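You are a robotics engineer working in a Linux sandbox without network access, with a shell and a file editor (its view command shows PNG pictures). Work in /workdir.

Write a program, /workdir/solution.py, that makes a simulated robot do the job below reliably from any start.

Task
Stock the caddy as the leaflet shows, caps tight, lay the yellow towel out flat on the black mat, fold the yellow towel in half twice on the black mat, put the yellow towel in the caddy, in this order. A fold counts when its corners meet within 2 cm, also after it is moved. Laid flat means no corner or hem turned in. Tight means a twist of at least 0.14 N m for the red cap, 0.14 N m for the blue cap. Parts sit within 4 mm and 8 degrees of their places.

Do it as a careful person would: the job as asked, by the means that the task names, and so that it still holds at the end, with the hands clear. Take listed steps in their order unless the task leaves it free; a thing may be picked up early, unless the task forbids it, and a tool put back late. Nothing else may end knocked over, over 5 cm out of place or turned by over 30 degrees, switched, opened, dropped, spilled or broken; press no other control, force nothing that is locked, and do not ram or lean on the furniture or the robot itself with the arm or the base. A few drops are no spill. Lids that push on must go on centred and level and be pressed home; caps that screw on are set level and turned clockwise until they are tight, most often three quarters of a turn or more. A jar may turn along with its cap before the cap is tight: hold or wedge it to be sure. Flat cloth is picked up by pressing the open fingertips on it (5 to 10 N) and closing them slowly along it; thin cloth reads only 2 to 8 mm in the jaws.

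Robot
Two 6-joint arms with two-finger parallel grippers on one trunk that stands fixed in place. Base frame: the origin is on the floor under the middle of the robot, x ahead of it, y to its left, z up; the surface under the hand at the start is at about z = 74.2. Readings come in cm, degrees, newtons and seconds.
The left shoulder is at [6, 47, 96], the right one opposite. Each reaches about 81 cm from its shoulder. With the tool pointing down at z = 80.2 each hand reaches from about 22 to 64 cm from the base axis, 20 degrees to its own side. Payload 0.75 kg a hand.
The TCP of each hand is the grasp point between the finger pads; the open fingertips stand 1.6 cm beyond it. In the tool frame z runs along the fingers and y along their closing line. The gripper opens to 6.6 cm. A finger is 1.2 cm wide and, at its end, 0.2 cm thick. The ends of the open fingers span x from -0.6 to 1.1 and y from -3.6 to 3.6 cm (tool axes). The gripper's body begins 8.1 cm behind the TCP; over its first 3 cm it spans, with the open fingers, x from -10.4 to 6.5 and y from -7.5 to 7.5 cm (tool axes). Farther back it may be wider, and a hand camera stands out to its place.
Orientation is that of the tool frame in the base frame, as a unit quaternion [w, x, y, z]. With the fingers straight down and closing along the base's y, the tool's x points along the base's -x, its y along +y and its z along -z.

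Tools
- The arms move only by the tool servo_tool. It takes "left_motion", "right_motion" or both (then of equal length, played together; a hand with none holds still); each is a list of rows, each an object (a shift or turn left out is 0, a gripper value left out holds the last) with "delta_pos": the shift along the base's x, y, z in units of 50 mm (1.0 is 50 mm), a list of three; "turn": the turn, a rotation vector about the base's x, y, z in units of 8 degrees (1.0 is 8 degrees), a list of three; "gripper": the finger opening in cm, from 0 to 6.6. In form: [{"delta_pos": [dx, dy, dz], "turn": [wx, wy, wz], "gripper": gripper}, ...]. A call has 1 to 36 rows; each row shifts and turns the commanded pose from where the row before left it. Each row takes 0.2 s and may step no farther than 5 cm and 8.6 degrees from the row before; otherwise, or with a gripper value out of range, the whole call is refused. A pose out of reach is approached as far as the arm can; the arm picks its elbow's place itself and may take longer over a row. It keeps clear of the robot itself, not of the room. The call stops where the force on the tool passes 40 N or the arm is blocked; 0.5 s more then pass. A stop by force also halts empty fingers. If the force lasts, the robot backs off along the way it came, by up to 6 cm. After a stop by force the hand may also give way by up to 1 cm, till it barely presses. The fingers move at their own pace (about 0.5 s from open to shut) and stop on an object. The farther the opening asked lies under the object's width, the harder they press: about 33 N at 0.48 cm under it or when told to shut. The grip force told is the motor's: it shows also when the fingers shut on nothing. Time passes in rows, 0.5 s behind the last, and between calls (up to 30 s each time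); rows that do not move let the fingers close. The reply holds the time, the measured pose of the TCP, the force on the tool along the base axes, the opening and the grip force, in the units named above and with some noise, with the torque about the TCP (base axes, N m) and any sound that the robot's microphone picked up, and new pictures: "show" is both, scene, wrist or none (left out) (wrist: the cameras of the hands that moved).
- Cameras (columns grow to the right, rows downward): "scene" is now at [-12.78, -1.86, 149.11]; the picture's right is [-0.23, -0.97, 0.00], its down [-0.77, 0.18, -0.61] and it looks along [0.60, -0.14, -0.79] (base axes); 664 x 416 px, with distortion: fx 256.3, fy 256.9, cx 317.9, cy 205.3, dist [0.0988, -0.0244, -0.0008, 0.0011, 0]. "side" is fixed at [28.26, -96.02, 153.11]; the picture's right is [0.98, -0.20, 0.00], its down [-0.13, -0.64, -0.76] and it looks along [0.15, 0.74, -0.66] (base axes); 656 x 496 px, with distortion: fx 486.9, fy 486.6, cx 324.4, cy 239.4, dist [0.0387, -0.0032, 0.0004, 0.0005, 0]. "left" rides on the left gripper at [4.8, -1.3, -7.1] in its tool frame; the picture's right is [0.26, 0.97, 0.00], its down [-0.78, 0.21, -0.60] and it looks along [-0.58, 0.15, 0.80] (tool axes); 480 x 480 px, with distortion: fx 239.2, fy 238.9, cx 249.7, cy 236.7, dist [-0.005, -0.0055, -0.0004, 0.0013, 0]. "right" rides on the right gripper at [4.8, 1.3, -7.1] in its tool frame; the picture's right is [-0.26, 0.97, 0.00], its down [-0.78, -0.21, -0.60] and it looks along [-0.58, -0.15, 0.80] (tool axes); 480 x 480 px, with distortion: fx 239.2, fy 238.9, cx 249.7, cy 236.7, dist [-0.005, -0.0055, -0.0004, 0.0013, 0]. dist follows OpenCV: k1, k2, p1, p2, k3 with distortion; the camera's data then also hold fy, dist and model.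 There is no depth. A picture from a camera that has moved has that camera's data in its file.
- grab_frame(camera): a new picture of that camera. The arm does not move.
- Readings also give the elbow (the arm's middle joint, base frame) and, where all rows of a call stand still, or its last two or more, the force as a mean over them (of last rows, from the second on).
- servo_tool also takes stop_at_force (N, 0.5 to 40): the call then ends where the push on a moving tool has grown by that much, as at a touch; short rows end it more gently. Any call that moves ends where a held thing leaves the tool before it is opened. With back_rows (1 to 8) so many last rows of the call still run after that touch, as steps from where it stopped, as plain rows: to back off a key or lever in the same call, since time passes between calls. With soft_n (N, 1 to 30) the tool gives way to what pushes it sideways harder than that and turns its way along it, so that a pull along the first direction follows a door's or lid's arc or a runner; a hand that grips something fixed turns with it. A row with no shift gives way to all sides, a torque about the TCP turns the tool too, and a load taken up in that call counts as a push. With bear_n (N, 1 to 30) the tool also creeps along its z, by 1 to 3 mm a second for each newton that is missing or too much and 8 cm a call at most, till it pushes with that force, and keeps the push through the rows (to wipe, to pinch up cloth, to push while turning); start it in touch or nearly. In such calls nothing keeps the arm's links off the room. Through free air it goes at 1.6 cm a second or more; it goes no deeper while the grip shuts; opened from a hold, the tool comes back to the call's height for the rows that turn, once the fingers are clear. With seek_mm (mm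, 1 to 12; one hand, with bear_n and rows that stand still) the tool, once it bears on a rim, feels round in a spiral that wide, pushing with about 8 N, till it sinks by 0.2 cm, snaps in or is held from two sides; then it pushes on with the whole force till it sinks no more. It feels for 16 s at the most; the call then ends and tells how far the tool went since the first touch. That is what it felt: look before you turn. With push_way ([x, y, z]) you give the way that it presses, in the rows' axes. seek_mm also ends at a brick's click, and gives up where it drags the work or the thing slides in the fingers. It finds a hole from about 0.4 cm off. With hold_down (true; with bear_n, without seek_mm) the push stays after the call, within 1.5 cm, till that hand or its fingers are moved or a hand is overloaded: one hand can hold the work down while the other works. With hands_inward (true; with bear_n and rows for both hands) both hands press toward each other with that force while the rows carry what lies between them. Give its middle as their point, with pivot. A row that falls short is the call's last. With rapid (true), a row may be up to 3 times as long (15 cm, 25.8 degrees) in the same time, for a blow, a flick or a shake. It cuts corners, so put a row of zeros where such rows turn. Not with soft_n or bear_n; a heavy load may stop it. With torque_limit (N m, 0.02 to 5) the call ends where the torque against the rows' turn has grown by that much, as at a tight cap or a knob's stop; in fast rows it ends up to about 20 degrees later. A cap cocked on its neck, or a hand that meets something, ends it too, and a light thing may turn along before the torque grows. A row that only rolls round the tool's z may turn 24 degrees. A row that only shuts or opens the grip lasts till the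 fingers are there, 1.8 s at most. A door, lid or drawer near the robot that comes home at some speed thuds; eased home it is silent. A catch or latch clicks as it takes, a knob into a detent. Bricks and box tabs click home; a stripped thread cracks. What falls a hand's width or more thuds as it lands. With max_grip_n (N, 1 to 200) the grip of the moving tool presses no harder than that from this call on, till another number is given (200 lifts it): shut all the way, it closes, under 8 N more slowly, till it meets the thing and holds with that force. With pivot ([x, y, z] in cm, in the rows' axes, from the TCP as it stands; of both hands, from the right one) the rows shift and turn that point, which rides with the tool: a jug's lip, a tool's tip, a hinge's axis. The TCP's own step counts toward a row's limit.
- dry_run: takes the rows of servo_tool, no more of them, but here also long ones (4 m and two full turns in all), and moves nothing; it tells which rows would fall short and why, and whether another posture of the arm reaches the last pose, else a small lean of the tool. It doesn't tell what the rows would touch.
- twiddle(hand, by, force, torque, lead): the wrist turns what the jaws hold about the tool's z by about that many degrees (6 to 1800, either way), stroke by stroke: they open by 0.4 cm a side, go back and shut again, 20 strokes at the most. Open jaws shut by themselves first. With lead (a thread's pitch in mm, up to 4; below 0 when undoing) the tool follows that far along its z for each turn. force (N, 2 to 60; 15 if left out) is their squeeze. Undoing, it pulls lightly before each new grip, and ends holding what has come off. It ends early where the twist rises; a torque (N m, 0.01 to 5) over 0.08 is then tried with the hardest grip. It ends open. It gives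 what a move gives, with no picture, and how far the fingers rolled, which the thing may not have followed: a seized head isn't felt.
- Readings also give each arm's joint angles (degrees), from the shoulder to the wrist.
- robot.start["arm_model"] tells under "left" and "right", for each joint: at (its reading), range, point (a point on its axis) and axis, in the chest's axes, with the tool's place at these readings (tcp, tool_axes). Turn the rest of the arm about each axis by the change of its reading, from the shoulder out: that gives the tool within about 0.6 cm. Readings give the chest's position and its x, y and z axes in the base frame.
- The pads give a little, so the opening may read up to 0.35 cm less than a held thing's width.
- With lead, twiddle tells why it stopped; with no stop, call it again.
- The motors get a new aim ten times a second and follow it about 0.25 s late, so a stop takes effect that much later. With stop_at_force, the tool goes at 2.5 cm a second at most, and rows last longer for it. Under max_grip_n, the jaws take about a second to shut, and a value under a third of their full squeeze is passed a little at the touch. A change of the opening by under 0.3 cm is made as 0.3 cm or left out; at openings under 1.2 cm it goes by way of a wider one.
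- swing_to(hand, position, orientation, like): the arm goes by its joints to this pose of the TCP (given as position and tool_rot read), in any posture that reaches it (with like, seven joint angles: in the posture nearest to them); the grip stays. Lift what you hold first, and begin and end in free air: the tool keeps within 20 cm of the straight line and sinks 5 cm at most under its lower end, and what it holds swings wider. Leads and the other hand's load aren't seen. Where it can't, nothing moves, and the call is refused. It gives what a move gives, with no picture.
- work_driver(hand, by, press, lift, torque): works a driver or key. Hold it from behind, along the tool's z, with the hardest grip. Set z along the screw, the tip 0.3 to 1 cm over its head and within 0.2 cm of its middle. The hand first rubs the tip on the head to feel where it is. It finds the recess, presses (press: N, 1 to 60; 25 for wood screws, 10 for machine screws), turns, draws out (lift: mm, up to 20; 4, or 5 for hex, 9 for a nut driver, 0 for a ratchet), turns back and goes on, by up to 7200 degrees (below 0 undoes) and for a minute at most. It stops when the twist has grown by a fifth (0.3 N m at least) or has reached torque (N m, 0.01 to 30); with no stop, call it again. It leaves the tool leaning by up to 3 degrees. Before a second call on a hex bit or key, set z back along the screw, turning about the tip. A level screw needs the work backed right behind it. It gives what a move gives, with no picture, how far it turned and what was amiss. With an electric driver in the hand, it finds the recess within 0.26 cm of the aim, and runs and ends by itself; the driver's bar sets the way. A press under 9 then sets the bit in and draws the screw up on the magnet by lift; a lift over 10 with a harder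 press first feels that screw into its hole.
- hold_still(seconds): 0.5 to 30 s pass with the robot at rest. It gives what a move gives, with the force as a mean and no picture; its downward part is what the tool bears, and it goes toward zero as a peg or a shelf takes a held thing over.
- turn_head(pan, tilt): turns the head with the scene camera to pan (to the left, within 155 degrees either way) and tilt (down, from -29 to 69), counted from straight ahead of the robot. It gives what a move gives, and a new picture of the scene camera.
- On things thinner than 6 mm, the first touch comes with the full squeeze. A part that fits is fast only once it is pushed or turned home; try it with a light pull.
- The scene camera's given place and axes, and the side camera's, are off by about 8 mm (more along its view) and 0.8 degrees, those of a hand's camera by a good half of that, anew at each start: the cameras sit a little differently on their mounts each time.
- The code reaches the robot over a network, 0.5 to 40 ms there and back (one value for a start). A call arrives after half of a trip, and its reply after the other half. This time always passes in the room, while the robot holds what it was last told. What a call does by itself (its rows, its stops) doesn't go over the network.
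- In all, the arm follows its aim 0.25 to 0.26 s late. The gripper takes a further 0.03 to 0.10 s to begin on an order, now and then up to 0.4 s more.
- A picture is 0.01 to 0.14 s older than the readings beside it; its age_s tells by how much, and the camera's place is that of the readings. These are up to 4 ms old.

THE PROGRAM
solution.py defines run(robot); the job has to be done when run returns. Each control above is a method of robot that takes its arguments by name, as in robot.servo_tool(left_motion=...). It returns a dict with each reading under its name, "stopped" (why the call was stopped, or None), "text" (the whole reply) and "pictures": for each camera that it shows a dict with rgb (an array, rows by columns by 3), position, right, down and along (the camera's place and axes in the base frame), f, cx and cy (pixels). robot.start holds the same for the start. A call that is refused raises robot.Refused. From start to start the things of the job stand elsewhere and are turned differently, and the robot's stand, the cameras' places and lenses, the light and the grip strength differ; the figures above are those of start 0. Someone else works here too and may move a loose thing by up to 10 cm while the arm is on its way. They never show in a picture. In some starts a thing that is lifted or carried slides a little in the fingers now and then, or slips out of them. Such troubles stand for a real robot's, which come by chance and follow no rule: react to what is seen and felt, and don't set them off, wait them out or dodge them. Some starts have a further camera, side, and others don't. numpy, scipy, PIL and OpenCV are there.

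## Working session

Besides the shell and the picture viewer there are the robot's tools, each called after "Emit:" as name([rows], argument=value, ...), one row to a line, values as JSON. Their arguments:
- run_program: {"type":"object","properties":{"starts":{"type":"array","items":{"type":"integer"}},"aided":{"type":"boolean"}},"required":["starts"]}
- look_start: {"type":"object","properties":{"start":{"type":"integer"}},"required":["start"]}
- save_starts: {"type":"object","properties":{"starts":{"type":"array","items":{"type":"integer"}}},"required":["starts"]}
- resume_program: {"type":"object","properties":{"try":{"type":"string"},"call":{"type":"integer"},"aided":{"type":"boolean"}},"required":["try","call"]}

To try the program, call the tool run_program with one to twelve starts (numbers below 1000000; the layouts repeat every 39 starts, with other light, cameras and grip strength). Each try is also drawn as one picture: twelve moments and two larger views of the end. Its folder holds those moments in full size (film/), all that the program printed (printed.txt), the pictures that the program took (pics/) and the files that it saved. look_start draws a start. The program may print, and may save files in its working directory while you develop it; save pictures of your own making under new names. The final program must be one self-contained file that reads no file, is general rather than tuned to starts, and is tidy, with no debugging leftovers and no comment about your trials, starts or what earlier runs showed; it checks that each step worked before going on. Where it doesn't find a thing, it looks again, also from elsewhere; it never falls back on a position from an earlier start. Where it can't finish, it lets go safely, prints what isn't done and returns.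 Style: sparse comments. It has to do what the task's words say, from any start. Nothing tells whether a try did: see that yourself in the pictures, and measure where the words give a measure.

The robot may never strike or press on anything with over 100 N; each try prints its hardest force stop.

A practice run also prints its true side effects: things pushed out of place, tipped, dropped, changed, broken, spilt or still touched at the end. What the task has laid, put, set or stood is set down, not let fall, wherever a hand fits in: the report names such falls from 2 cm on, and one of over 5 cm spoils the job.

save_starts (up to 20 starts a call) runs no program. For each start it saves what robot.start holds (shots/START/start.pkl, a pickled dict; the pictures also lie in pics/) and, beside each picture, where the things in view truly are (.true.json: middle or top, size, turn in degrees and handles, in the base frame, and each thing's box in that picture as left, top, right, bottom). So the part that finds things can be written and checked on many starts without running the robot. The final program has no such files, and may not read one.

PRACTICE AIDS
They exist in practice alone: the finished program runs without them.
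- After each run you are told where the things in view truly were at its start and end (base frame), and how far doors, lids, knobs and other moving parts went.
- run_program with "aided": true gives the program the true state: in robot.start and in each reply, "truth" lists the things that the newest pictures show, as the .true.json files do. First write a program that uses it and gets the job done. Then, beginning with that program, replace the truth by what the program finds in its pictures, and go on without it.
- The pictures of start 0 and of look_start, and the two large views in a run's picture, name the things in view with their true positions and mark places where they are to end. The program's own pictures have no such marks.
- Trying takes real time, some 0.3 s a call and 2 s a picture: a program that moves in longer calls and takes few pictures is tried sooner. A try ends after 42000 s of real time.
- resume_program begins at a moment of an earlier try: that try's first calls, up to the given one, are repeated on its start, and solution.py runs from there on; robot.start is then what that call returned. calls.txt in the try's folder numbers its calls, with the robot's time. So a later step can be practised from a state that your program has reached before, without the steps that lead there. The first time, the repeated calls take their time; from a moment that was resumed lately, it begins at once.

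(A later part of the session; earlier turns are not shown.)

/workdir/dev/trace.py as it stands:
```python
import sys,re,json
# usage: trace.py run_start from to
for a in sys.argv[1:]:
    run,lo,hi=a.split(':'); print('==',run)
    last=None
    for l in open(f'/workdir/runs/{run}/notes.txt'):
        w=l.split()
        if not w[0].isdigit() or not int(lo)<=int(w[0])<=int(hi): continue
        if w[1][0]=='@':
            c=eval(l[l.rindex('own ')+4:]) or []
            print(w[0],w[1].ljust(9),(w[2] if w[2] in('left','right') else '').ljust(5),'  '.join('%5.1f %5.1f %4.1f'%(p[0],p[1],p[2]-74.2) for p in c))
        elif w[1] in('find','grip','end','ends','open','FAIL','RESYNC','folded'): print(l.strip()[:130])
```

```bash
cd /workdir && python3 dev/trace.py 038_start28:406:600 038_start29:409:600 038_start30:464:700
```

```text
== 038_start28
406 @survey          29.3 -28.4  0.8   32.0   3.3  1.3   63.8   0.7  0.3   61.6 -31.2  0.1
408 find square [32.19 4.16 74.40] [-0.31 0.41 0.00] -0.54 89.71
409 find square [29.91 -28.33 74.40] [-0.09 -1.08 0.00] 1.16 88.77
416 @shut     left   31.3 -28.5  1.2   33.7   2.2  2.0   63.8   0.6  0.3   60.4 -31.3  0.1
417 @shut     right  31.3 -28.5  1.2   33.7   2.2  2.0   63.8   0.6  0.3   60.4 -31.3  0.1
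418 grip [2.28 -1.55 0.00] 0.18 10.60
418 grip [2.33 1.02 0.00] 0.18 32.80
421 @hang            61.8 -25.4 34.5   30.3 -23.2 32.9   31.1 -23.6  1.6   62.1 -26.3  2.7
424 @drawn           61.6   1.5 12.4   30.6   2.8 12.9   31.3 -20.5  0.1   62.4 -18.5  1.3
427 @over            61.8 -10.8  6.7   30.5  -9.5  6.8   31.3 -20.5  0.1   62.5 -18.5  1.3
428 find square [31.79 -20.21 74.40] [1.10 -3.20 0.00] -1.21 91.39
429 find square [63.96 -18.69 74.40] [0.70 -1.70 0.00] -0.37 94.85
429 ends [32.93 -18.67 74.40] [62.89 -17.39 74.40]
435 @down     left   62.8 -18.5  1.9   31.1 -18.5  1.7   31.3 -20.5  0.1   62.9 -18.6  0.9
436 @down     right  62.8 -18.5  1.9   31.1 -18.5  1.7   31.3 -20.5  0.1   62.9 -18.6  0.9
437 open [0.15 -0.38 0.72] [0.15 0.07 0.40]
439 @freed    left   62.4 -20.0  1.6   30.6 -19.5  1.1   31.3 -20.5  0.1   62.6 -18.8  0.8
440 @freed    right  62.4 -20.0  1.6   30.6 -19.5  1.1   31.3 -20.5  0.1   62.6 -18.8  0.8
442 @survey          62.4 -20.0  1.6   30.6 -19.5  1.1   31.3 -20.5  0.1   62.6 -18.8  0.8
442 folded 564.56 1.07 [15.55 32.77 15.00 33.75] 1.46 [32.00 -19.75] [64.75 -18.75] [64.50 -3.75] [30.75 -4.25]
444 find square [31.06 -19.80 74.40] [-0.94 -0.05 0.00] -1.22 81.38
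451 @shut     right  62.0 -20.2  1.5   31.8 -19.5  2.3   32.1 -19.5  2.3   62.2 -18.9  0.9
452 grip [1.75 1.66 0.00] 0.31 12.20
454 @lifted   right  60.7 -20.7  1.6   31.0 -20.2  5.2   31.3 -20.2  5.2   61.0 -19.5  0.9
457 @leant    right  60.6 -20.8  1.6   31.7 -21.5  4.4   31.8 -20.9  4.6   60.9 -19.5  0.9
459 find tip [29.85 -6.25 74.40] [-0.90 -2.00 0.00] 9.77 99.16
466 @shut     left   60.6 -20.7  1.6   31.9 -21.4  4.6   32.0 -20.7  4.8   60.9 -19.5  0.9
467 grip [2.54 -1.15 0.00] 0.18 33.00
470 @over            48.8 -24.2  1.6   22.8 -21.5 11.5   23.0 -20.8 11.7   49.2 -23.0  0.8
475 @over            48.8 -24.2  1.6   42.2 -21.2  6.5   42.4 -20.6  6.6   49.2 -23.0  0.8
476 find square [50.78 -22.76 74.40] [0.06 -3.74 0.00] -1.01 85.87
476 end [50.78 -22.76 74.40] [1.75 1.66 0.00] [-1.74 1.67 0.00] 10.26
480 @down     left   49.0 -24.3  1.6   47.7 -23.7  4.4   47.9 -23.1  4.6   49.4 -23.0  0.9
481 open [-0.17 0.02 0.13]
483 @freed    left   49.0 -24.2  1.6   47.7 -23.7  4.4   47.9 -23.1  4.6   49.4 -23.0  0.9
487 @turned   right  49.0 -24.2  1.6   47.4 -21.9  5.4   47.1 -21.3  5.2   49.4 -23.0  0.9
488 find square [50.74 -23.30 74.40] [-0.04 -0.54 0.00] 0.15 78.30
491 @down     right  49.2 -24.2  1.6   48.7 -22.8  4.3   48.4 -22.2  4.0   49.5 -23.0  0.9
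493 @opened   right  49.8 -23.6  1.8   48.9 -20.4  4.5   50.9 -21.5  3.5   49.5 -23.2  0.9
497 @crimped  right  50.5 -22.9  1.3   47.0 -20.6  3.5   48.3 -22.1  2.7   49.7 -24.0  0.1
499 @down     right  50.3 -23.4  1.4   47.0 -20.7  3.7   48.4 -22.0  2.7   49.7 -24.0  0.1
500 open [-0.17 -0.20 -0.07]
502 @freed    right  49.5 -24.2  1.6   46.6 -21.8  2.7   47.4 -23.0  2.0   49.8 -23.8  0.6
504 @survey          49.5 -24.2  1.6   46.6 -21.8  2.7   47.4 -23.0  2.0   49.8 -23.8  0.6
504 folded 251.75 -1.55 [15.57 15.76 14.26 13.77] 1.92 [37.25 -22.00] [53.00 -21.50] [52.50 -7.25] [38.75 -6.50]
507 find bunch [50.49 -22.53 74.40] [-2.51 -1.03 0.00] 2.35 128.25
514 @shut     right  50.7 -23.2  1.4   50.5 -22.1  5.2   49.8 -22.9  4.9   49.7 -23.7  0.7
515 grip [-1.66 1.95 0.00] 0.55 24.20
517 @peeled   right  48.7 -22.9  6.8   48.6 -21.8 10.6   48.1 -22.7 10.4   49.7 -23.5  1.1
520 @hang            37.8 -49.1 22.4   37.6 -48.1 26.2   37.0 -48.9 25.9   31.6 -53.9  3.3
524 @down     right  50.8 -62.2  1.6   50.6 -61.2  5.4   50.0 -62.0  5.1   32.0 -57.1  0.4
525 open [0.07 -0.06 -0.01]
527 @freed    right  49.0 -63.3  0.9   53.1 -59.6  0.4   52.1 -61.7  3.8   32.0 -57.2  0.4
529 @survey          49.0 -63.3  0.9   53.1 -59.6  0.4   52.2 -61.6  3.7   32.0 -57.2  0.4
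== 038_start29
409 @survey          61.6   8.5  0.7   62.7 -23.6  1.1   30.8 -25.1  1.3   29.7   6.9  0.2
411 find square [30.39 6.76 74.40] [-0.11 0.51 0.00] -1.36 81.66
412 find square [31.41 -25.64 74.40] [-0.59 -0.39 0.00] 0.49 96.07
419 @shut     left   60.9   8.6  0.7   62.8 -23.5  1.1   32.4 -24.8  1.1   31.3   6.7  0.1
420 @shut     right  60.9   8.6  0.7   62.8 -23.5  1.1   32.4 -24.8  1.1   31.3   6.7  0.1
421 grip [2.32 -1.30 0.00] 0.26 5.70
421 grip [2.21 1.19 0.00] 0.20 3.40
424 @hang            29.8 -22.7  3.5   61.4 -21.6  2.2   62.5 -23.8 34.1   31.1 -23.8 32.6
427 @drawn           30.0 -18.2  0.1   62.3 -18.4  0.1   61.4   2.7 12.2   30.4   3.9 11.6
430 @over            30.0 -18.2  0.1   62.3 -18.4  0.1   62.0  -9.3  6.8   30.6  -9.0  5.7
431 find square [30.39 -18.32 74.40] [-0.60 -1.40 0.00] -0.37 92.98
432 find square [63.20 -19.18 74.40] [-0.20 -2.10 0.00] 0.53 99.53
432 ends [32.02 -16.38 74.40] [61.93 -17.21 74.40]
437 @down     left   30.0 -18.2  0.1   62.3 -18.4  0.1   62.0 -16.7  2.1   30.1 -16.3  0.9
438 @down     right  30.0 -18.2  0.1   62.3 -18.4  0.1   62.0 -16.7  2.1   30.1 -16.3  0.9
439 open [-0.11 -0.08 -0.24] [0.02 -0.04 0.03]
441 @freed    left   30.0 -18.2  0.1   62.3 -18.4  0.1   62.1 -17.9  1.0   30.0 -17.0  0.4
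442 @freed    right  30.0 -18.2  0.1   62.3 -18.4  0.1   62.1 -17.9  1.0   30.0 -17.0  0.4
449 @anchored right  30.0 -18.2  0.1   62.3 -18.4  0.1   62.3 -17.7  1.0   30.0 -17.0  0.4
451 @swept    right  30.0 -18.2  0.1   62.4 -18.6  0.0   62.4 -18.8  0.1   30.3 -17.3  0.4
453 @ironed   right  30.0 -18.2  0.1   62.4 -18.6  0.1   62.2 -18.9  0.7   30.3 -17.3  0.4
459 @anchored right  30.0 -18.2  0.1   62.4 -18.6  0.1   62.2 -18.9  0.7   30.3 -17.3  0.4
461 @swept    right  29.9 -18.2  0.1   62.4 -18.6  0.1   62.3 -18.9  0.7   31.0 -18.2  0.5
463 @ironed   right  29.9 -18.2  0.1   62.4 -18.6  0.1   62.3 -18.9  0.7   30.9 -18.2  0.6
465 @survey          29.9 -18.2  0.1   62.4 -18.6  0.1   62.3 -18.9  0.7   30.9 -18.2  0.6
465 folded 551.44 -0.65 [14.76 33.02 15.52 33.25] 1.06 [30.50 -18.00] [63.50 -19.25] [64.25 -3.75] [31.00 -3.25]
467 find square [30.56 -18.27 74.40] [0.06 -0.27 0.00] 0.68 92.98
474 @shut     right  30.4 -18.0  1.3   61.4 -19.0  0.1   61.8 -19.1  0.8   31.3 -17.2  1.4
475 grip [1.71 1.72 0.00] 0.29 15.60
477 @lifted   right  30.0 -18.7  4.9   60.9 -19.1  0.1   61.4 -19.2  0.7   30.9 -17.9  4.8
480 @leant    right  31.6 -19.5  3.1   59.4 -19.6  0.1   59.8 -19.7  0.7   31.6 -18.4  3.8
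482 find tip [29.60 -6.05 74.40] [-1.40 -2.80 0.00] 10.11 99.44
489 @shut     left   31.5 -19.5  3.2   59.1 -19.1  0.1   59.5 -19.1  0.7   31.5 -18.4  3.8
490 grip [2.33 -0.97 0.00] 0.20 33.50
493 @over            23.1 -19.6 10.3   47.9 -21.3  0.1   48.4 -21.3  0.7   23.1 -18.5 10.9
498 @over            42.6 -19.4  5.3   48.0 -21.3  0.1   48.7 -21.2  0.8   42.6 -18.2  6.2
499 find square [49.45 -21.24 74.40] [-0.93 -2.13 0.00] -0.80 99.34
499 end [49.45 -21.24 74.40] [1.71 1.72 0.00] [-1.69 1.73 0.00] 10.00
503 @down     left   46.7 -21.5  3.4   48.0 -21.3  0.1   48.7 -21.2  0.8   46.7 -20.3  4.3
504 open [0.10 -0.01 -0.00]
506 @freed    left   46.7 -21.5  3.4   48.0 -21.3  0.1   48.7 -21.2  0.8   46.8 -20.3  4.3
510 @turned   right  47.4 -20.0  4.8   48.0 -21.3  0.1   48.7 -21.2  0.8   46.3 -18.9  4.9
511 find square [49.11 -21.37 74.40] [-0.33 -0.14 0.00] -0.06 98.50
514 @down     right  48.1 -20.5  3.2   48.0 -21.3  0.1   48.7 -21.2  0.8   46.9 -19.3  3.2
516 @opened   right  49.8 -19.2  3.0   48.0 -21.3  0.1   48.9 -21.1  0.8   48.9 -17.7  4.0
520 @crimped  right  48.1 -20.2  1.6   48.0 -21.3  0.1   48.5 -21.1  1.4   46.9 -19.1  3.1
522 @down     right  48.1 -20.2  1.7   48.0 -21.3  0.1   48.5 -21.1  1.4   46.9 -19.1  3.1
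523 open [-0.01 -0.02 -0.18]
525 @freed    right  47.6 -21.2  1.3   48.0 -21.3  0.1   47.7 -22.0  1.0   46.8 -20.4  2.8
527 @survey          47.6 -21.2  1.3   48.0 -21.3  0.1   47.7 -22.0  1.0   46.8 -20.4  2.8
527 folded 217.50 0.00 [15.50 14.00 14.30 12.81] 1.56 [37.50 -21.25] [51.50 -21.25] [50.25 -7.00] [37.50 -5.75]
530 find bunch [49.26 -21.39 74.40] [-2.24 -0.14 0.00] 1.30 122.26
537 @shut     right  47.8 -20.2  1.8   48.3 -20.0  0.2   48.1 -20.8  1.8   47.1 -19.9  4.5
538 grip [-1.91 1.91 0.00] 0.44 32.40
540 @peeled   right  45.8 -20.2  7.9   46.2 -20.0  6.2   46.1 -20.8  7.8   45.3 -20.0 10.6
543 @hang            36.8 -43.2 23.8   37.2 -43.0 22.2   37.1 -43.8 23.7   36.1 -43.1 26.5
547 @down     right  49.9 -56.4  2.6   50.3 -56.2  1.0   50.2 -57.1  2.5   49.2 -56.3  5.3
548 open [0.11 -0.17 0.15]
550 @freed    right  49.1 -58.4  2.3   49.7 -54.2  0.3   49.7 -57.7  0.5   49.6 -58.7  4.7
552 @survey          49.0 -58.4  2.2   49.7 -54.2  0.3   49.7 -57.7  0.5   49.5 -58.8  4.6
== 038_start30
464 @survey          63.0   8.1  1.2   63.5 -23.7  0.9   31.3 -23.7  0.3   31.0   8.7  0.1
466 find square [31.00 8.40 74.40] [0.00 -0.10 0.00] -1.55 97.10
467 find square [31.05 -24.20 74.40] [-0.70 -0.70 0.00] 0.52 88.87
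474 @shut     left   62.2   8.6  1.2   63.3 -23.2  0.9   33.2 -23.0  0.5   32.9   7.6  0.0
475 @shut     right  62.2   8.6  1.2   63.3 -23.2  0.9   33.2 -23.0  0.5   32.9   7.6  0.0
476 grip [2.39 -1.27 0.00] 0.19 32.50
476 grip [2.28 1.17 0.00] 0.19 10.40
479 @hang            30.5 -21.1  3.2   61.9 -22.3  1.8   62.2 -24.2 33.6   31.4 -24.3 32.9
482 @drawn           29.3 -18.6  0.1   61.5 -19.6  0.1   61.6   3.2 11.8   30.8   3.5 11.6
485 @over            29.3 -18.6  0.1   61.6 -19.4  0.1   61.7  -9.5  5.5   30.7  -9.2  4.9
486 find square [29.35 -19.22 74.40] [-0.80 -2.20 0.00] -0.53 95.13
487 find square [61.75 -19.48 74.40] [-1.00 -2.50 0.00] 0.35 98.31
487 ends [30.54 -17.74 74.40] [60.70 -18.09 74.40]
492 @down     left   29.2 -18.6  0.1   61.6 -19.4  0.1   61.4 -18.1  1.5   30.0 -17.8  0.7
493 @down     right  29.2 -18.6  0.1   61.6 -19.4  0.1   61.4 -18.1  1.5   30.0 -17.8  0.7
494 open [0.24 -0.13 0.38] [0.13 -0.28 0.10]
496 @freed    left   29.2 -18.6  0.1   61.6 -19.4  0.1   60.9 -19.6  0.7   29.0 -17.9  0.1
497 @freed    right  29.2 -18.6  0.1   61.6 -19.4  0.1   60.9 -19.6  0.7   29.0 -17.9  0.1
499 @survey          29.2 -18.6  0.1   61.6 -19.4  0.1   60.9 -19.6  0.7   29.0 -17.9  0.1
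499 folded 551.00 -1.06 [15.75 32.25 15.02 32.77] 0.92 [29.50 -18.75] [61.75 -19.00] [62.50 -4.00] [29.75 -3.00]
501 find square [28.55 -18.80 74.40] [-0.95 -0.05 0.00] -1.10 81.85
508 @shut     right  29.5 -18.1  0.4   60.8 -19.8  0.1   60.2 -20.0  0.7   29.9 -17.6  1.0
509 grip [1.78 1.63 0.00] 0.31 33.00
511 @lifted   right  28.8 -18.8  4.1   59.9 -20.0  0.1   59.4 -20.2  0.6   29.3 -18.3  4.7
514 @leant    right  30.1 -18.7  2.5   59.3 -20.1  0.1   58.8 -20.3  0.7   30.1 -18.6  3.3
516 find tip [29.55 -6.50 74.40] [-0.20 -3.50 0.00] -19.06 161.27
523 @shut     left   30.0 -18.8  2.3   59.3 -20.1  0.1   58.8 -20.3  0.7   29.9 -18.6  3.1
524 grip [2.43 -1.32 0.00] 0.00 24.40
526 find tip [28.05 -7.30 74.40] [-1.50 -0.80 0.00] 8.67 107.11
532 RESYNC left stopped in row 7 (left hand): the force on the tool passed its limit at 40 N (the readings are from after the stop
533 @shut     left   29.9 -18.9  2.2   59.1 -20.0  0.1   58.7 -20.1  0.5   29.9 -18.7  3.0
534 grip [3.05 -1.09 0.00] 0.24 7.20
537 @over            23.0 -18.5 10.1   48.9 -21.8  0.1   48.4 -21.8  0.6   23.0 -18.4 10.9
542 @over            42.5 -19.0  5.0   48.9 -21.8  0.1   48.4 -21.8  0.6   42.5 -18.8  5.8
543 find square [49.28 -21.53 74.40] [-0.05 -2.76 0.00] 0.90 95.13
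543 end [49.28 -21.53 74.40] [1.78 1.63 0.00] [-1.67 1.74 0.00] 10.00
547 @down     left   47.2 -21.1  3.0   48.9 -21.8  0.1   48.4 -21.8  0.6   47.2 -21.0  3.8
548 open [0.06 0.24 -0.04]
550 @freed    left   47.3 -21.1  3.0   48.9 -21.8  0.1   48.4 -21.8  0.6   47.2 -21.0  3.8
554 @turned   right  47.8 -20.1  4.2   48.9 -21.8  0.1   48.4 -21.8  0.6   47.4 -19.8  4.7
555 find square [49.12 -21.59 74.40] [-0.16 -0.06 0.00] 0.64 89.99
558 @down     right  48.7 -20.5  2.4   48.9 -21.8  0.1   48.4 -21.8  0.5   48.4 -20.2  2.9
560 @opened   right  50.3 -19.6  2.8   48.9 -21.8  0.1   48.5 -21.8  0.6   50.1 -17.9  4.2
564 @crimped  right  49.2 -20.5  1.4   48.9 -21.8  0.1   48.5 -20.0  2.1   47.9 -18.7  3.8
566 @down     right  49.0 -20.6  1.5   48.9 -21.8  0.1   48.4 -20.1  2.1   47.8 -18.8  3.9
567 open [-0.20 -0.14 -0.13]
569 @freed    right  47.5 -21.6  2.9   48.9 -21.8  0.1   47.6 -20.8  2.3   48.2 -19.7  3.9
571 @survey          47.5 -21.6  2.9   48.9 -21.8  0.1   47.6 -20.8  2.3   48.2 -19.7  3.9
571 folded 226.44 0.00 [15.50 13.51 14.25 14.11] 1.46 [37.25 -20.75] [50.75 -21.25] [51.00 -7.00] [37.00 -5.25]
574 find bunch [49.46 -20.94 74.40] [-1.29 0.31 0.00] 2.65 116.37
581 @shut     right  48.2 -20.8  3.5   49.2 -21.9  0.1   47.7 -20.1  2.5   47.7 -20.3  4.7
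582 grip [-1.92 1.92 0.00] 0.65 24.50
584 @peeled   right  46.2 -20.5  9.7   47.4 -22.2  5.1   45.7 -19.7  8.8   45.8 -20.0 11.0
587 @hang            36.4 -43.5 25.7   38.6 -48.4  5.3   35.9 -42.7 24.7   35.9 -43.0 26.9
591 @down     right  49.6 -56.8  4.1   34.8 -53.7  0.5   49.1 -56.1  3.2   49.1 -56.4  5.4
592 open [-0.06 -0.08 -0.12]
594 @freed    right  50.4 -59.8  1.7   34.8 -53.7  0.5   48.4 -59.4  2.0   49.5 -59.4  2.4
596 @survey          50.4 -59.8  1.6   34.8 -53.7  0.5   48.4 -59.4  2.0   49.5 -59.4  2.3
```

```bash
cd /workdir && cat dev/wv.py; cat dev/cr.py; cat dev/fz.py; python3 dev/trace.py 038_start31:497:700
```

```text
# usage: wv.py run_start n n n ... : raw pictures of these calls
exec(open('/workdir/dev/lib.py').read())
r=Replay(sys.argv[1]); fs=[];lab=[]
for a in sys.argv[2:]:
    for (n,c),f in r.files.items():
        if n==int(a): fs.append(f); lab.append(f'{n} {c}')
mont(fs,'v/a.png',int(os.environ.get('C',4)),int(os.environ.get('W',400)),lab)
exec(open('/workdir/dev/lib.py').read())
crops(sys.argv[1],[int(a) for a in sys.argv[2:]],int(os.environ.get('C',4)))
# usage: fz.py run_start:n,n ... : top-down charts of wrist pictures round the 'find' point, with true corners
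exec(open('/workdir/dev/lib.py').read())
ims=[];CELL=0.06;H=float(os.environ.get('H',6))
for a in sys.argv[1:]:
    run,ns=a.split(':'); r=Replay(run)
    notes=[l.split() for l in open(r.dir+'/notes.txt')]
    finds={int(w[0]):w for w in notes if w[1:2]==['find']}
    for n in ([k for k,w in finds.items() if w[2]==ns] if not ns[0].isdigit() else map(int,ns.split(','))):
        v=r.view(n); r.reply(n); w=finds[n]; c=vec(float(w[3][1:]),float(w[4])); ch=Chart(c-H,c+H,CELL)
        im=np.dstack([ch.lay(v,v.rgb[...,k].astype(np.float32),CLOTH) for k in (2,1,0)]); im=np.ascontiguousarray(np.clip(im,0,255).astype(np.uint8)[::-1,::-1])
        S=im.shape[0]; px=lambda p:(int(S-1-(p[1]-ch.low[1])/CELL),int(S-1-(p[0]-ch.low[0])/CELL))
        for p in TRUTH.get('yellow towel',{}).get('own_corners',[]):
            cv2.circle(im,px(p),3,(0,0,255),-1)
            if span(p,c)<H: cv2.putText(im,'%.1f'%(p[2]-74.2),(px(p)[0]+5,px(p)[1]),0,.45,(255,0,0),1)
        cv2.drawMarker(im,px(c),(0,255,0),0,8)
        cv2.putText(im,f"{run.split('start')[1]}:{n} {w[2]}",(3,12),0,.42,(255,255,255),1); ims.append(im)
cols=int(os.environ.get('C',8)); ims=[cv2.resize(i,ims[0].shape[1::-1]) for i in ims]; ims+=[0*ims[0]]*(-len(ims)%cols)
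cv2.imwrite('/workdir/v/a.png',np.vstack([np.hstack(ims[i:i+cols]) for i in range(0,len(ims),cols)]))
== 038_start31
497 @survey          58.7 -36.3  0.1   60.7  -4.4  0.1   28.8  -2.9  1.0   27.3 -33.4  1.6
499 find square [27.69 -2.40 74.40] [-1.31 0.10 0.00] -0.98 86.81
500 find square [26.78 -33.91 74.40] [-0.72 -0.91 0.00] 1.53 91.67
507 @shut     left   58.7 -36.3  0.1   60.5  -4.4  0.1   29.8  -3.3  1.4   29.0 -33.1  1.7
508 @shut     right  58.7 -36.3  0.1   60.5  -4.4  0.1   29.8  -3.3  1.4   29.0 -33.1  1.7
509 grip [2.10 -1.40 0.00] 0.19 6.90
509 grip [2.50 1.24 0.00] 0.19 12.20
512 @hang            63.5 -29.2  3.7   32.6 -25.2  2.0   31.2 -25.0 32.9   60.5 -26.1 35.0
515 @drawn           64.5 -19.5  1.3   33.1 -22.0  1.0   31.0   1.6 12.9   60.9   0.4 12.7
518 @over            64.6 -19.4  1.2   33.1 -22.0  1.0   31.1 -10.6  6.9   60.8 -11.6  7.2
519 find square [31.94 -21.45 74.40] [1.70 -3.20 0.00] -4.02 92.42
520 find square [64.56 -19.32 74.40] [2.80 -1.20 0.00] -1.86 96.63
520 ends [33.74 -19.49 74.40] [62.53 -17.28 74.40]
525 @down     left   64.8 -19.6  0.8   33.0 -22.2  0.3   33.2 -19.3  1.4   63.0 -18.5  2.5
526 @down     right  64.8 -19.6  0.8   33.0 -22.2  0.3   33.2 -19.3  1.4   63.0 -18.5  2.5
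527 open [-0.32 -0.22 0.38] [-0.08 -0.33 -0.18]
529 @freed    left   64.8 -19.6  0.8   33.0 -22.1  0.8   32.9 -20.7  1.3   63.1 -19.6  1.6
530 @freed    right  64.8 -19.6  0.8   33.0 -22.1  0.8   32.9 -20.7  1.3   63.1 -19.6  1.6
537 @anchored right  64.6 -19.5  1.1   33.0 -22.1  0.8   32.9 -20.7  1.3   63.1 -19.8  1.9
539 @swept    right  64.8 -19.6  1.0   33.0 -22.1  0.8   32.9 -20.8  1.3   63.8 -19.2  1.5
541 @ironed   right  64.8 -19.6  0.9   33.0 -22.1  0.8   32.9 -20.8  1.3   63.6 -19.6  1.4
547 @anchored right  64.8 -19.6  0.9   33.0 -22.0  0.9   32.9 -20.7  1.2   63.6 -19.6  1.4
549 @swept    right  64.8 -19.6  0.9   33.0 -22.1  0.8   32.8 -20.7  0.9   63.6 -19.6  1.4
551 @ironed   right  64.8 -19.6  0.9   33.0 -22.1  0.6   32.9 -21.2  1.0   63.6 -19.6  1.4
553 @survey          64.8 -19.6  0.9   33.0 -22.1  0.6   32.9 -21.2  1.0   63.6 -19.6  1.4
553 folded 555.06 4.26 [15.95 31.89 15.03 33.33] 0.85 [33.25 -21.75] [65.00 -18.75] [64.00 -3.75] [30.75 -6.00]
555 find square [32.28 -21.49 74.40] [-0.97 0.26 0.00] -1.15 91.39
562 @shut     right  64.8 -19.6  0.9   36.0 -20.8  2.5   35.8 -20.0  2.4   63.6 -19.6  1.4
563 grip [3.12 2.83 0.00] 0.28 32.20
565 @lifted   right  64.8 -19.6  0.9   36.1 -20.9  5.8   35.9 -20.1  5.7   63.6 -19.6  1.4
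568 @leant    right  64.8 -19.6  0.9   36.0 -22.0  3.5   35.8 -21.3  3.8   63.6 -19.6  1.4
570 find tip [30.85 -8.20 74.40] [0.10 -2.20 0.00] 9.31 96.07
577 @shut     left   64.8 -19.6  0.9   35.9 -22.1  3.6   35.7 -21.3  4.0   63.6 -19.6  1.4
578 grip [2.48 -1.16 0.00] 0.19 7.00
581 @over            50.5 -23.6  0.8   24.0 -22.6 10.9   23.8 -21.8 11.3   49.4 -23.2  1.4
586 @over            50.4 -23.5  0.9   43.4 -21.4  5.9   43.3 -20.6  6.2   49.4 -23.2  1.4
587 find square [50.67 -22.88 74.40] [0.88 -2.99 0.00] 0.70 85.59
587 end [50.67 -22.88 74.40] [3.12 2.83 0.00] [-3.02 1.47 0.00] 10.00
590 @down     left   50.4 -23.5  0.9   48.4 -24.7  3.8   48.3 -23.9  4.2   49.6 -23.2  1.3
591 open [-0.27 -0.25 -0.44]
593 @freed    left   50.4 -23.5  0.9   48.5 -24.7  3.8   48.3 -23.9  4.2   49.6 -23.2  1.3
599 @down     right  50.5 -23.6  0.6   48.7 -23.8  3.9   48.5 -22.9  3.8   49.7 -23.4  0.9
600 open [0.18 0.02 0.16]
602 @freed    right  50.5 -23.7  0.5   50.4 -25.1  0.3   51.5 -24.5  0.4   49.9 -23.6  0.5
608 @anchored right  50.5 -23.6  0.5   50.6 -25.0  0.5   51.5 -24.5  0.6   49.9 -23.5  0.5
610 @swept    right  50.5 -23.7  0.4   51.0 -25.2  0.2   51.4 -24.6  0.2   49.9 -23.6  0.4
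612 @ironed   right  50.5 -23.7  0.3   51.1 -25.2  0.1   51.4 -24.7  0.1   49.9 -23.6  0.4
614 @survey          50.5 -23.7  0.3   51.1 -25.2  0.1   51.4 -24.7  0.1   49.9 -23.6  0.4
614 folded 290.56 0.00 [16.00 15.51 16.50 15.00] 2.70 [35.25 -23.50] [50.75 -24.00] [50.50 -7.50] [35.50 -7.50]
617 find bunch [50.80 -24.25 74.40] [0.05 -0.25 0.00] -0.14 108.32
624 @shut     right  50.2 -22.9  1.8   51.5 -24.5  2.2   52.0 -24.3  1.7   50.0 -22.7  1.7
625 grip [-1.84 1.88 0.00] 0.62 22.90
627 @peeled   right  47.9 -22.6  7.2   49.4 -24.0  7.5   49.8 -23.8  7.0   47.7 -22.4  7.2
630 @hang            30.8 -52.2 23.1   32.3 -53.7 23.4   32.7 -53.4 23.0   30.6 -52.0 23.1
634 @down     right  44.0 -65.8  2.5   45.0 -67.7  2.8   45.5 -67.4  2.4   43.8 -65.6  2.4
635 open [0.04 -0.20 0.08]
637 @freed    right  44.1 -65.7  1.6   44.9 -67.6  7.5   46.0 -67.0  0.6   43.6 -66.0  1.0
639 @survey          44.1 -65.7  1.6   46.2 -67.3  0.5   46.1 -67.1  0.4   43.6 -66.1  0.9
```

```bash
cd /workdir && C=5 W=340 python3 dev/wv.py 038_start29 467 474 477 480 499 510 514 516 520 525 530 537 540 547 550
```

```text
(no output)
```

View /workdir/v/a.png

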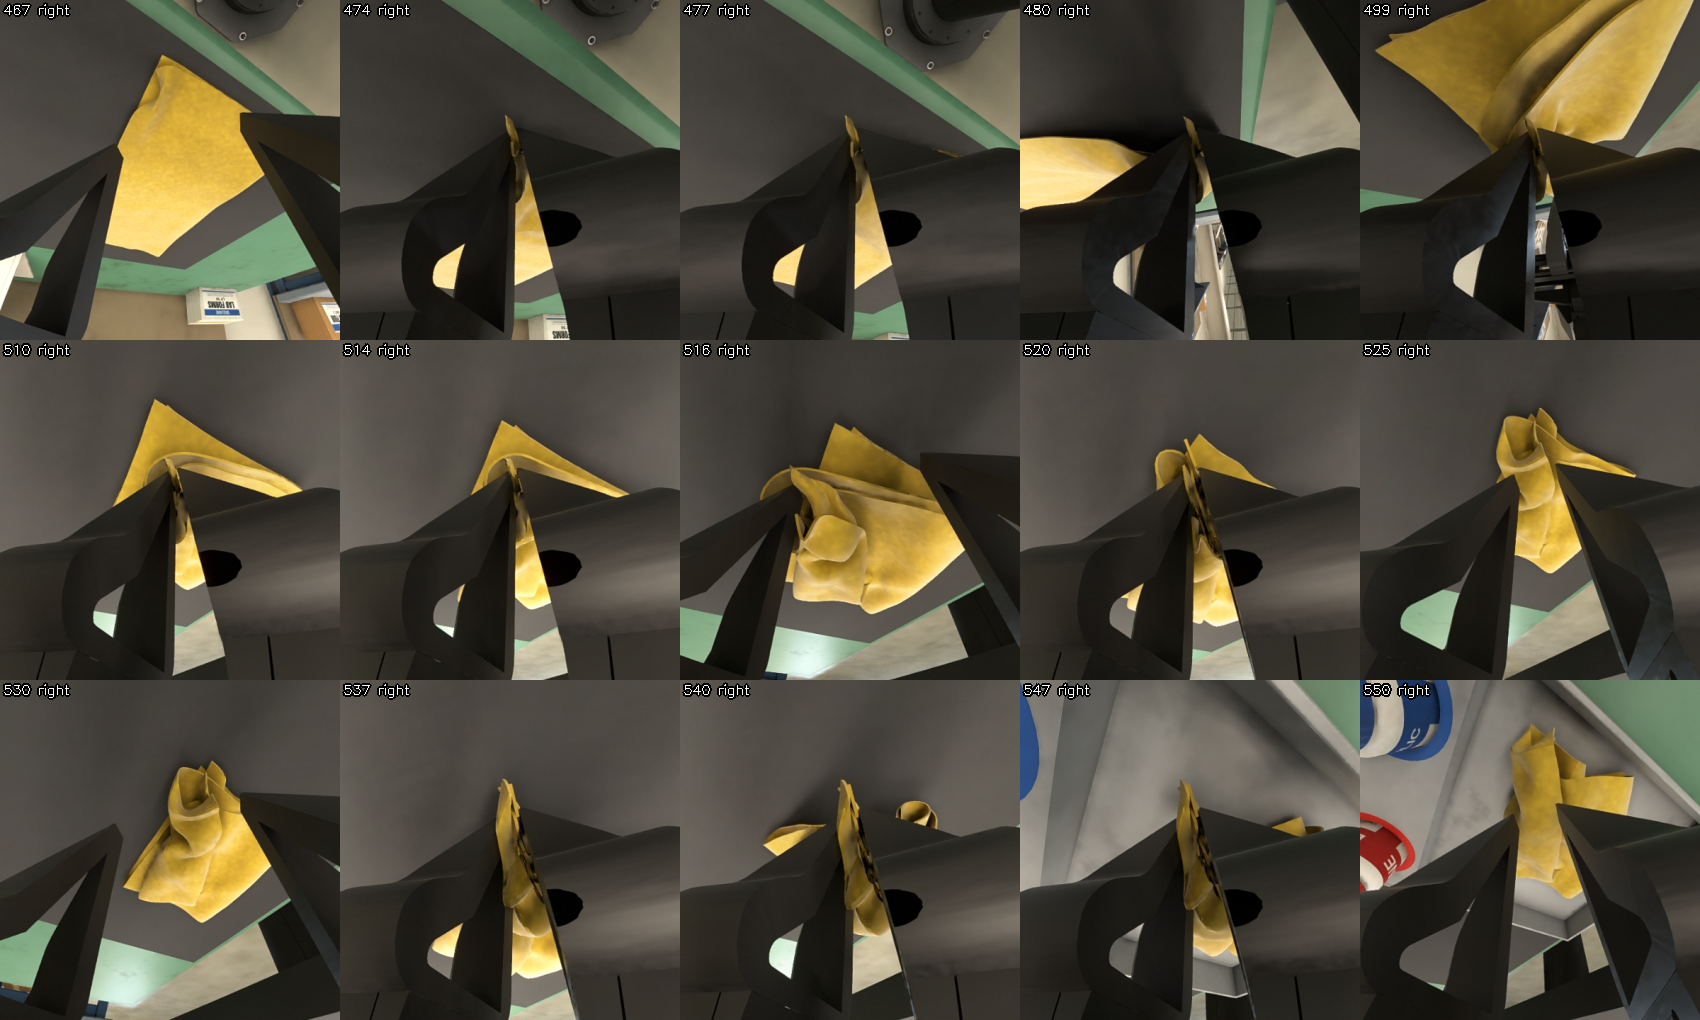

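```bash
cd /workdir; C=5 W=340 python3 dev/wv.py 038_start31 555 562 568 570 577 587 590 599 602 608 610 612 617 624 634 637
```

```text
(no output)
```

View /workdir/v/a.png

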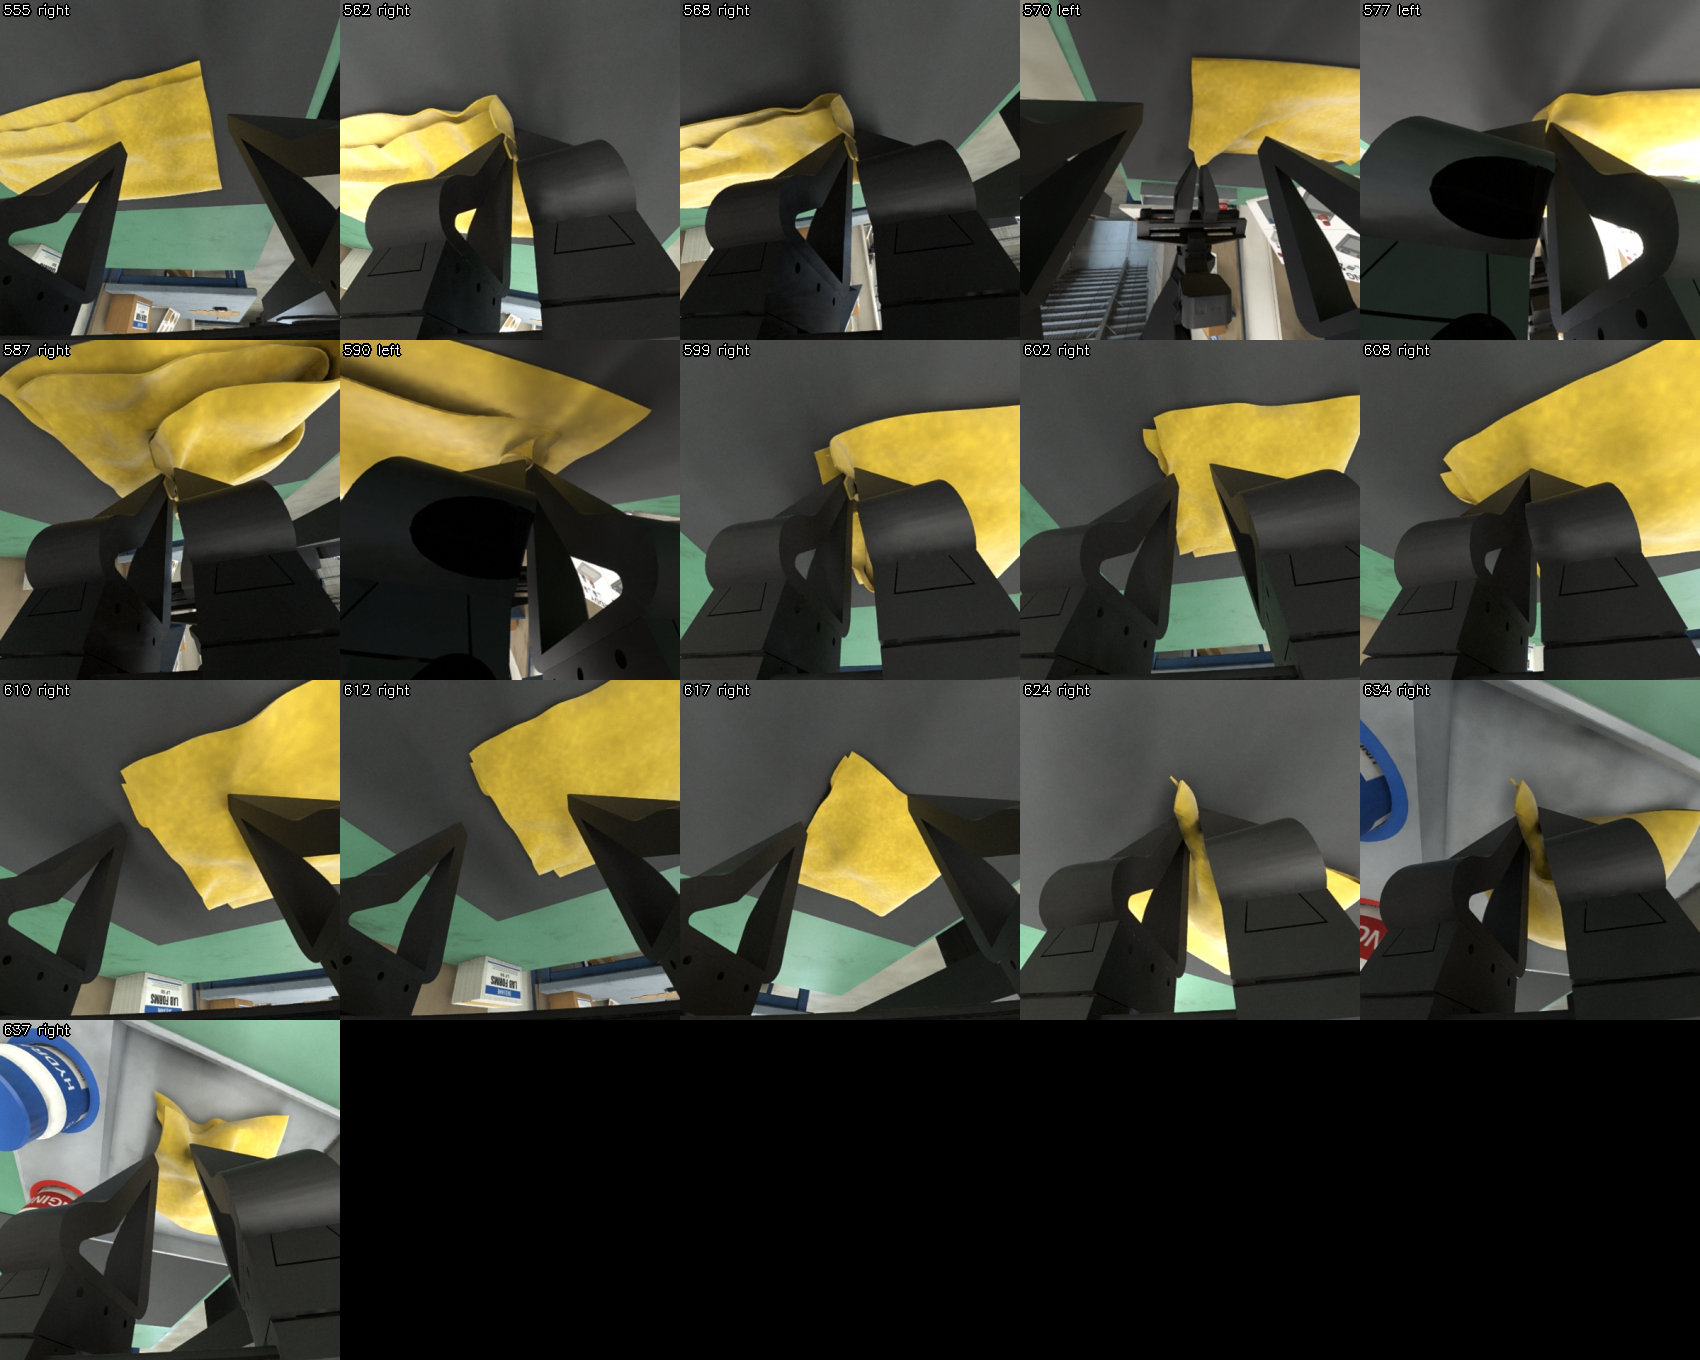

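```bash
cd /workdir && cat dev/top.py; C=4 CELL=0.11 python3 dev/top.py 038_start23:703 038_start25:586 038_start28:406 038_start29:409 038_start30:464 038_start31:497 038_start8:693 038_start31:459
```

```text
# usage: top.py run_start:n,n,n ... : top-down charts of scene pictures with true corners
exec(open('/workdir/dev/lib.py').read())
ims=[];CELL=float(os.environ.get('CELL',0.2))
for a in sys.argv[1:]:
    run,ns=a.split(':'); r=Replay(run)
    if not ns[0].isdigit(): ns=','.join(l.split()[0] for l in open(r.dir+'/notes.txt') if l.split()[1:2] and l.split()[1] in ['@'+t for t in ns.split(',')])
    for n in filter(None,ns.split(',')):
        v=r.view(int(n)); s=spot_towel(v); c=s.inside.mean(0) if s else r.mat.p[:2]; ch=Chart(c-24,c+24,CELL)
        im=np.dstack([ch.lay(v,v.rgb[...,k].astype(np.float32),CLOTH) for k in (2,1,0)]); im=np.ascontiguousarray(np.clip(im,0,255).astype(np.uint8)[::-1,::-1])
        H=im.shape[0]; px=lambda p:(int(H-1-(p[1]-ch.low[1])/CELL),int(H-1-(p[0]-ch.low[0])/CELL))
        t=TRUTH.get('yellow towel',{})
        for k,p in enumerate(t.get('own_corners',[])): cv2.circle(im,px(p),2,(0,0,255) if p[2]<75.2 else (255,0,0),-1)
        cv2.putText(im,f"{run.split('start')[1]}:{n} {t.get('lies_open')}",(3,12),0,.42,(255,255,255),1); ims.append(im)
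cols=int(os.environ.get('C',6)); ims=[cv2.resize(i,ims[0].shape[1::-1]) for i in ims]; ims+=[0*ims[0]]*(-len(ims)%cols)
cv2.imwrite('/workdir/v/a.png',np.vstack([np.hstack(ims[i:i+cols]) for i in range(0,len(ims),cols)]))
```

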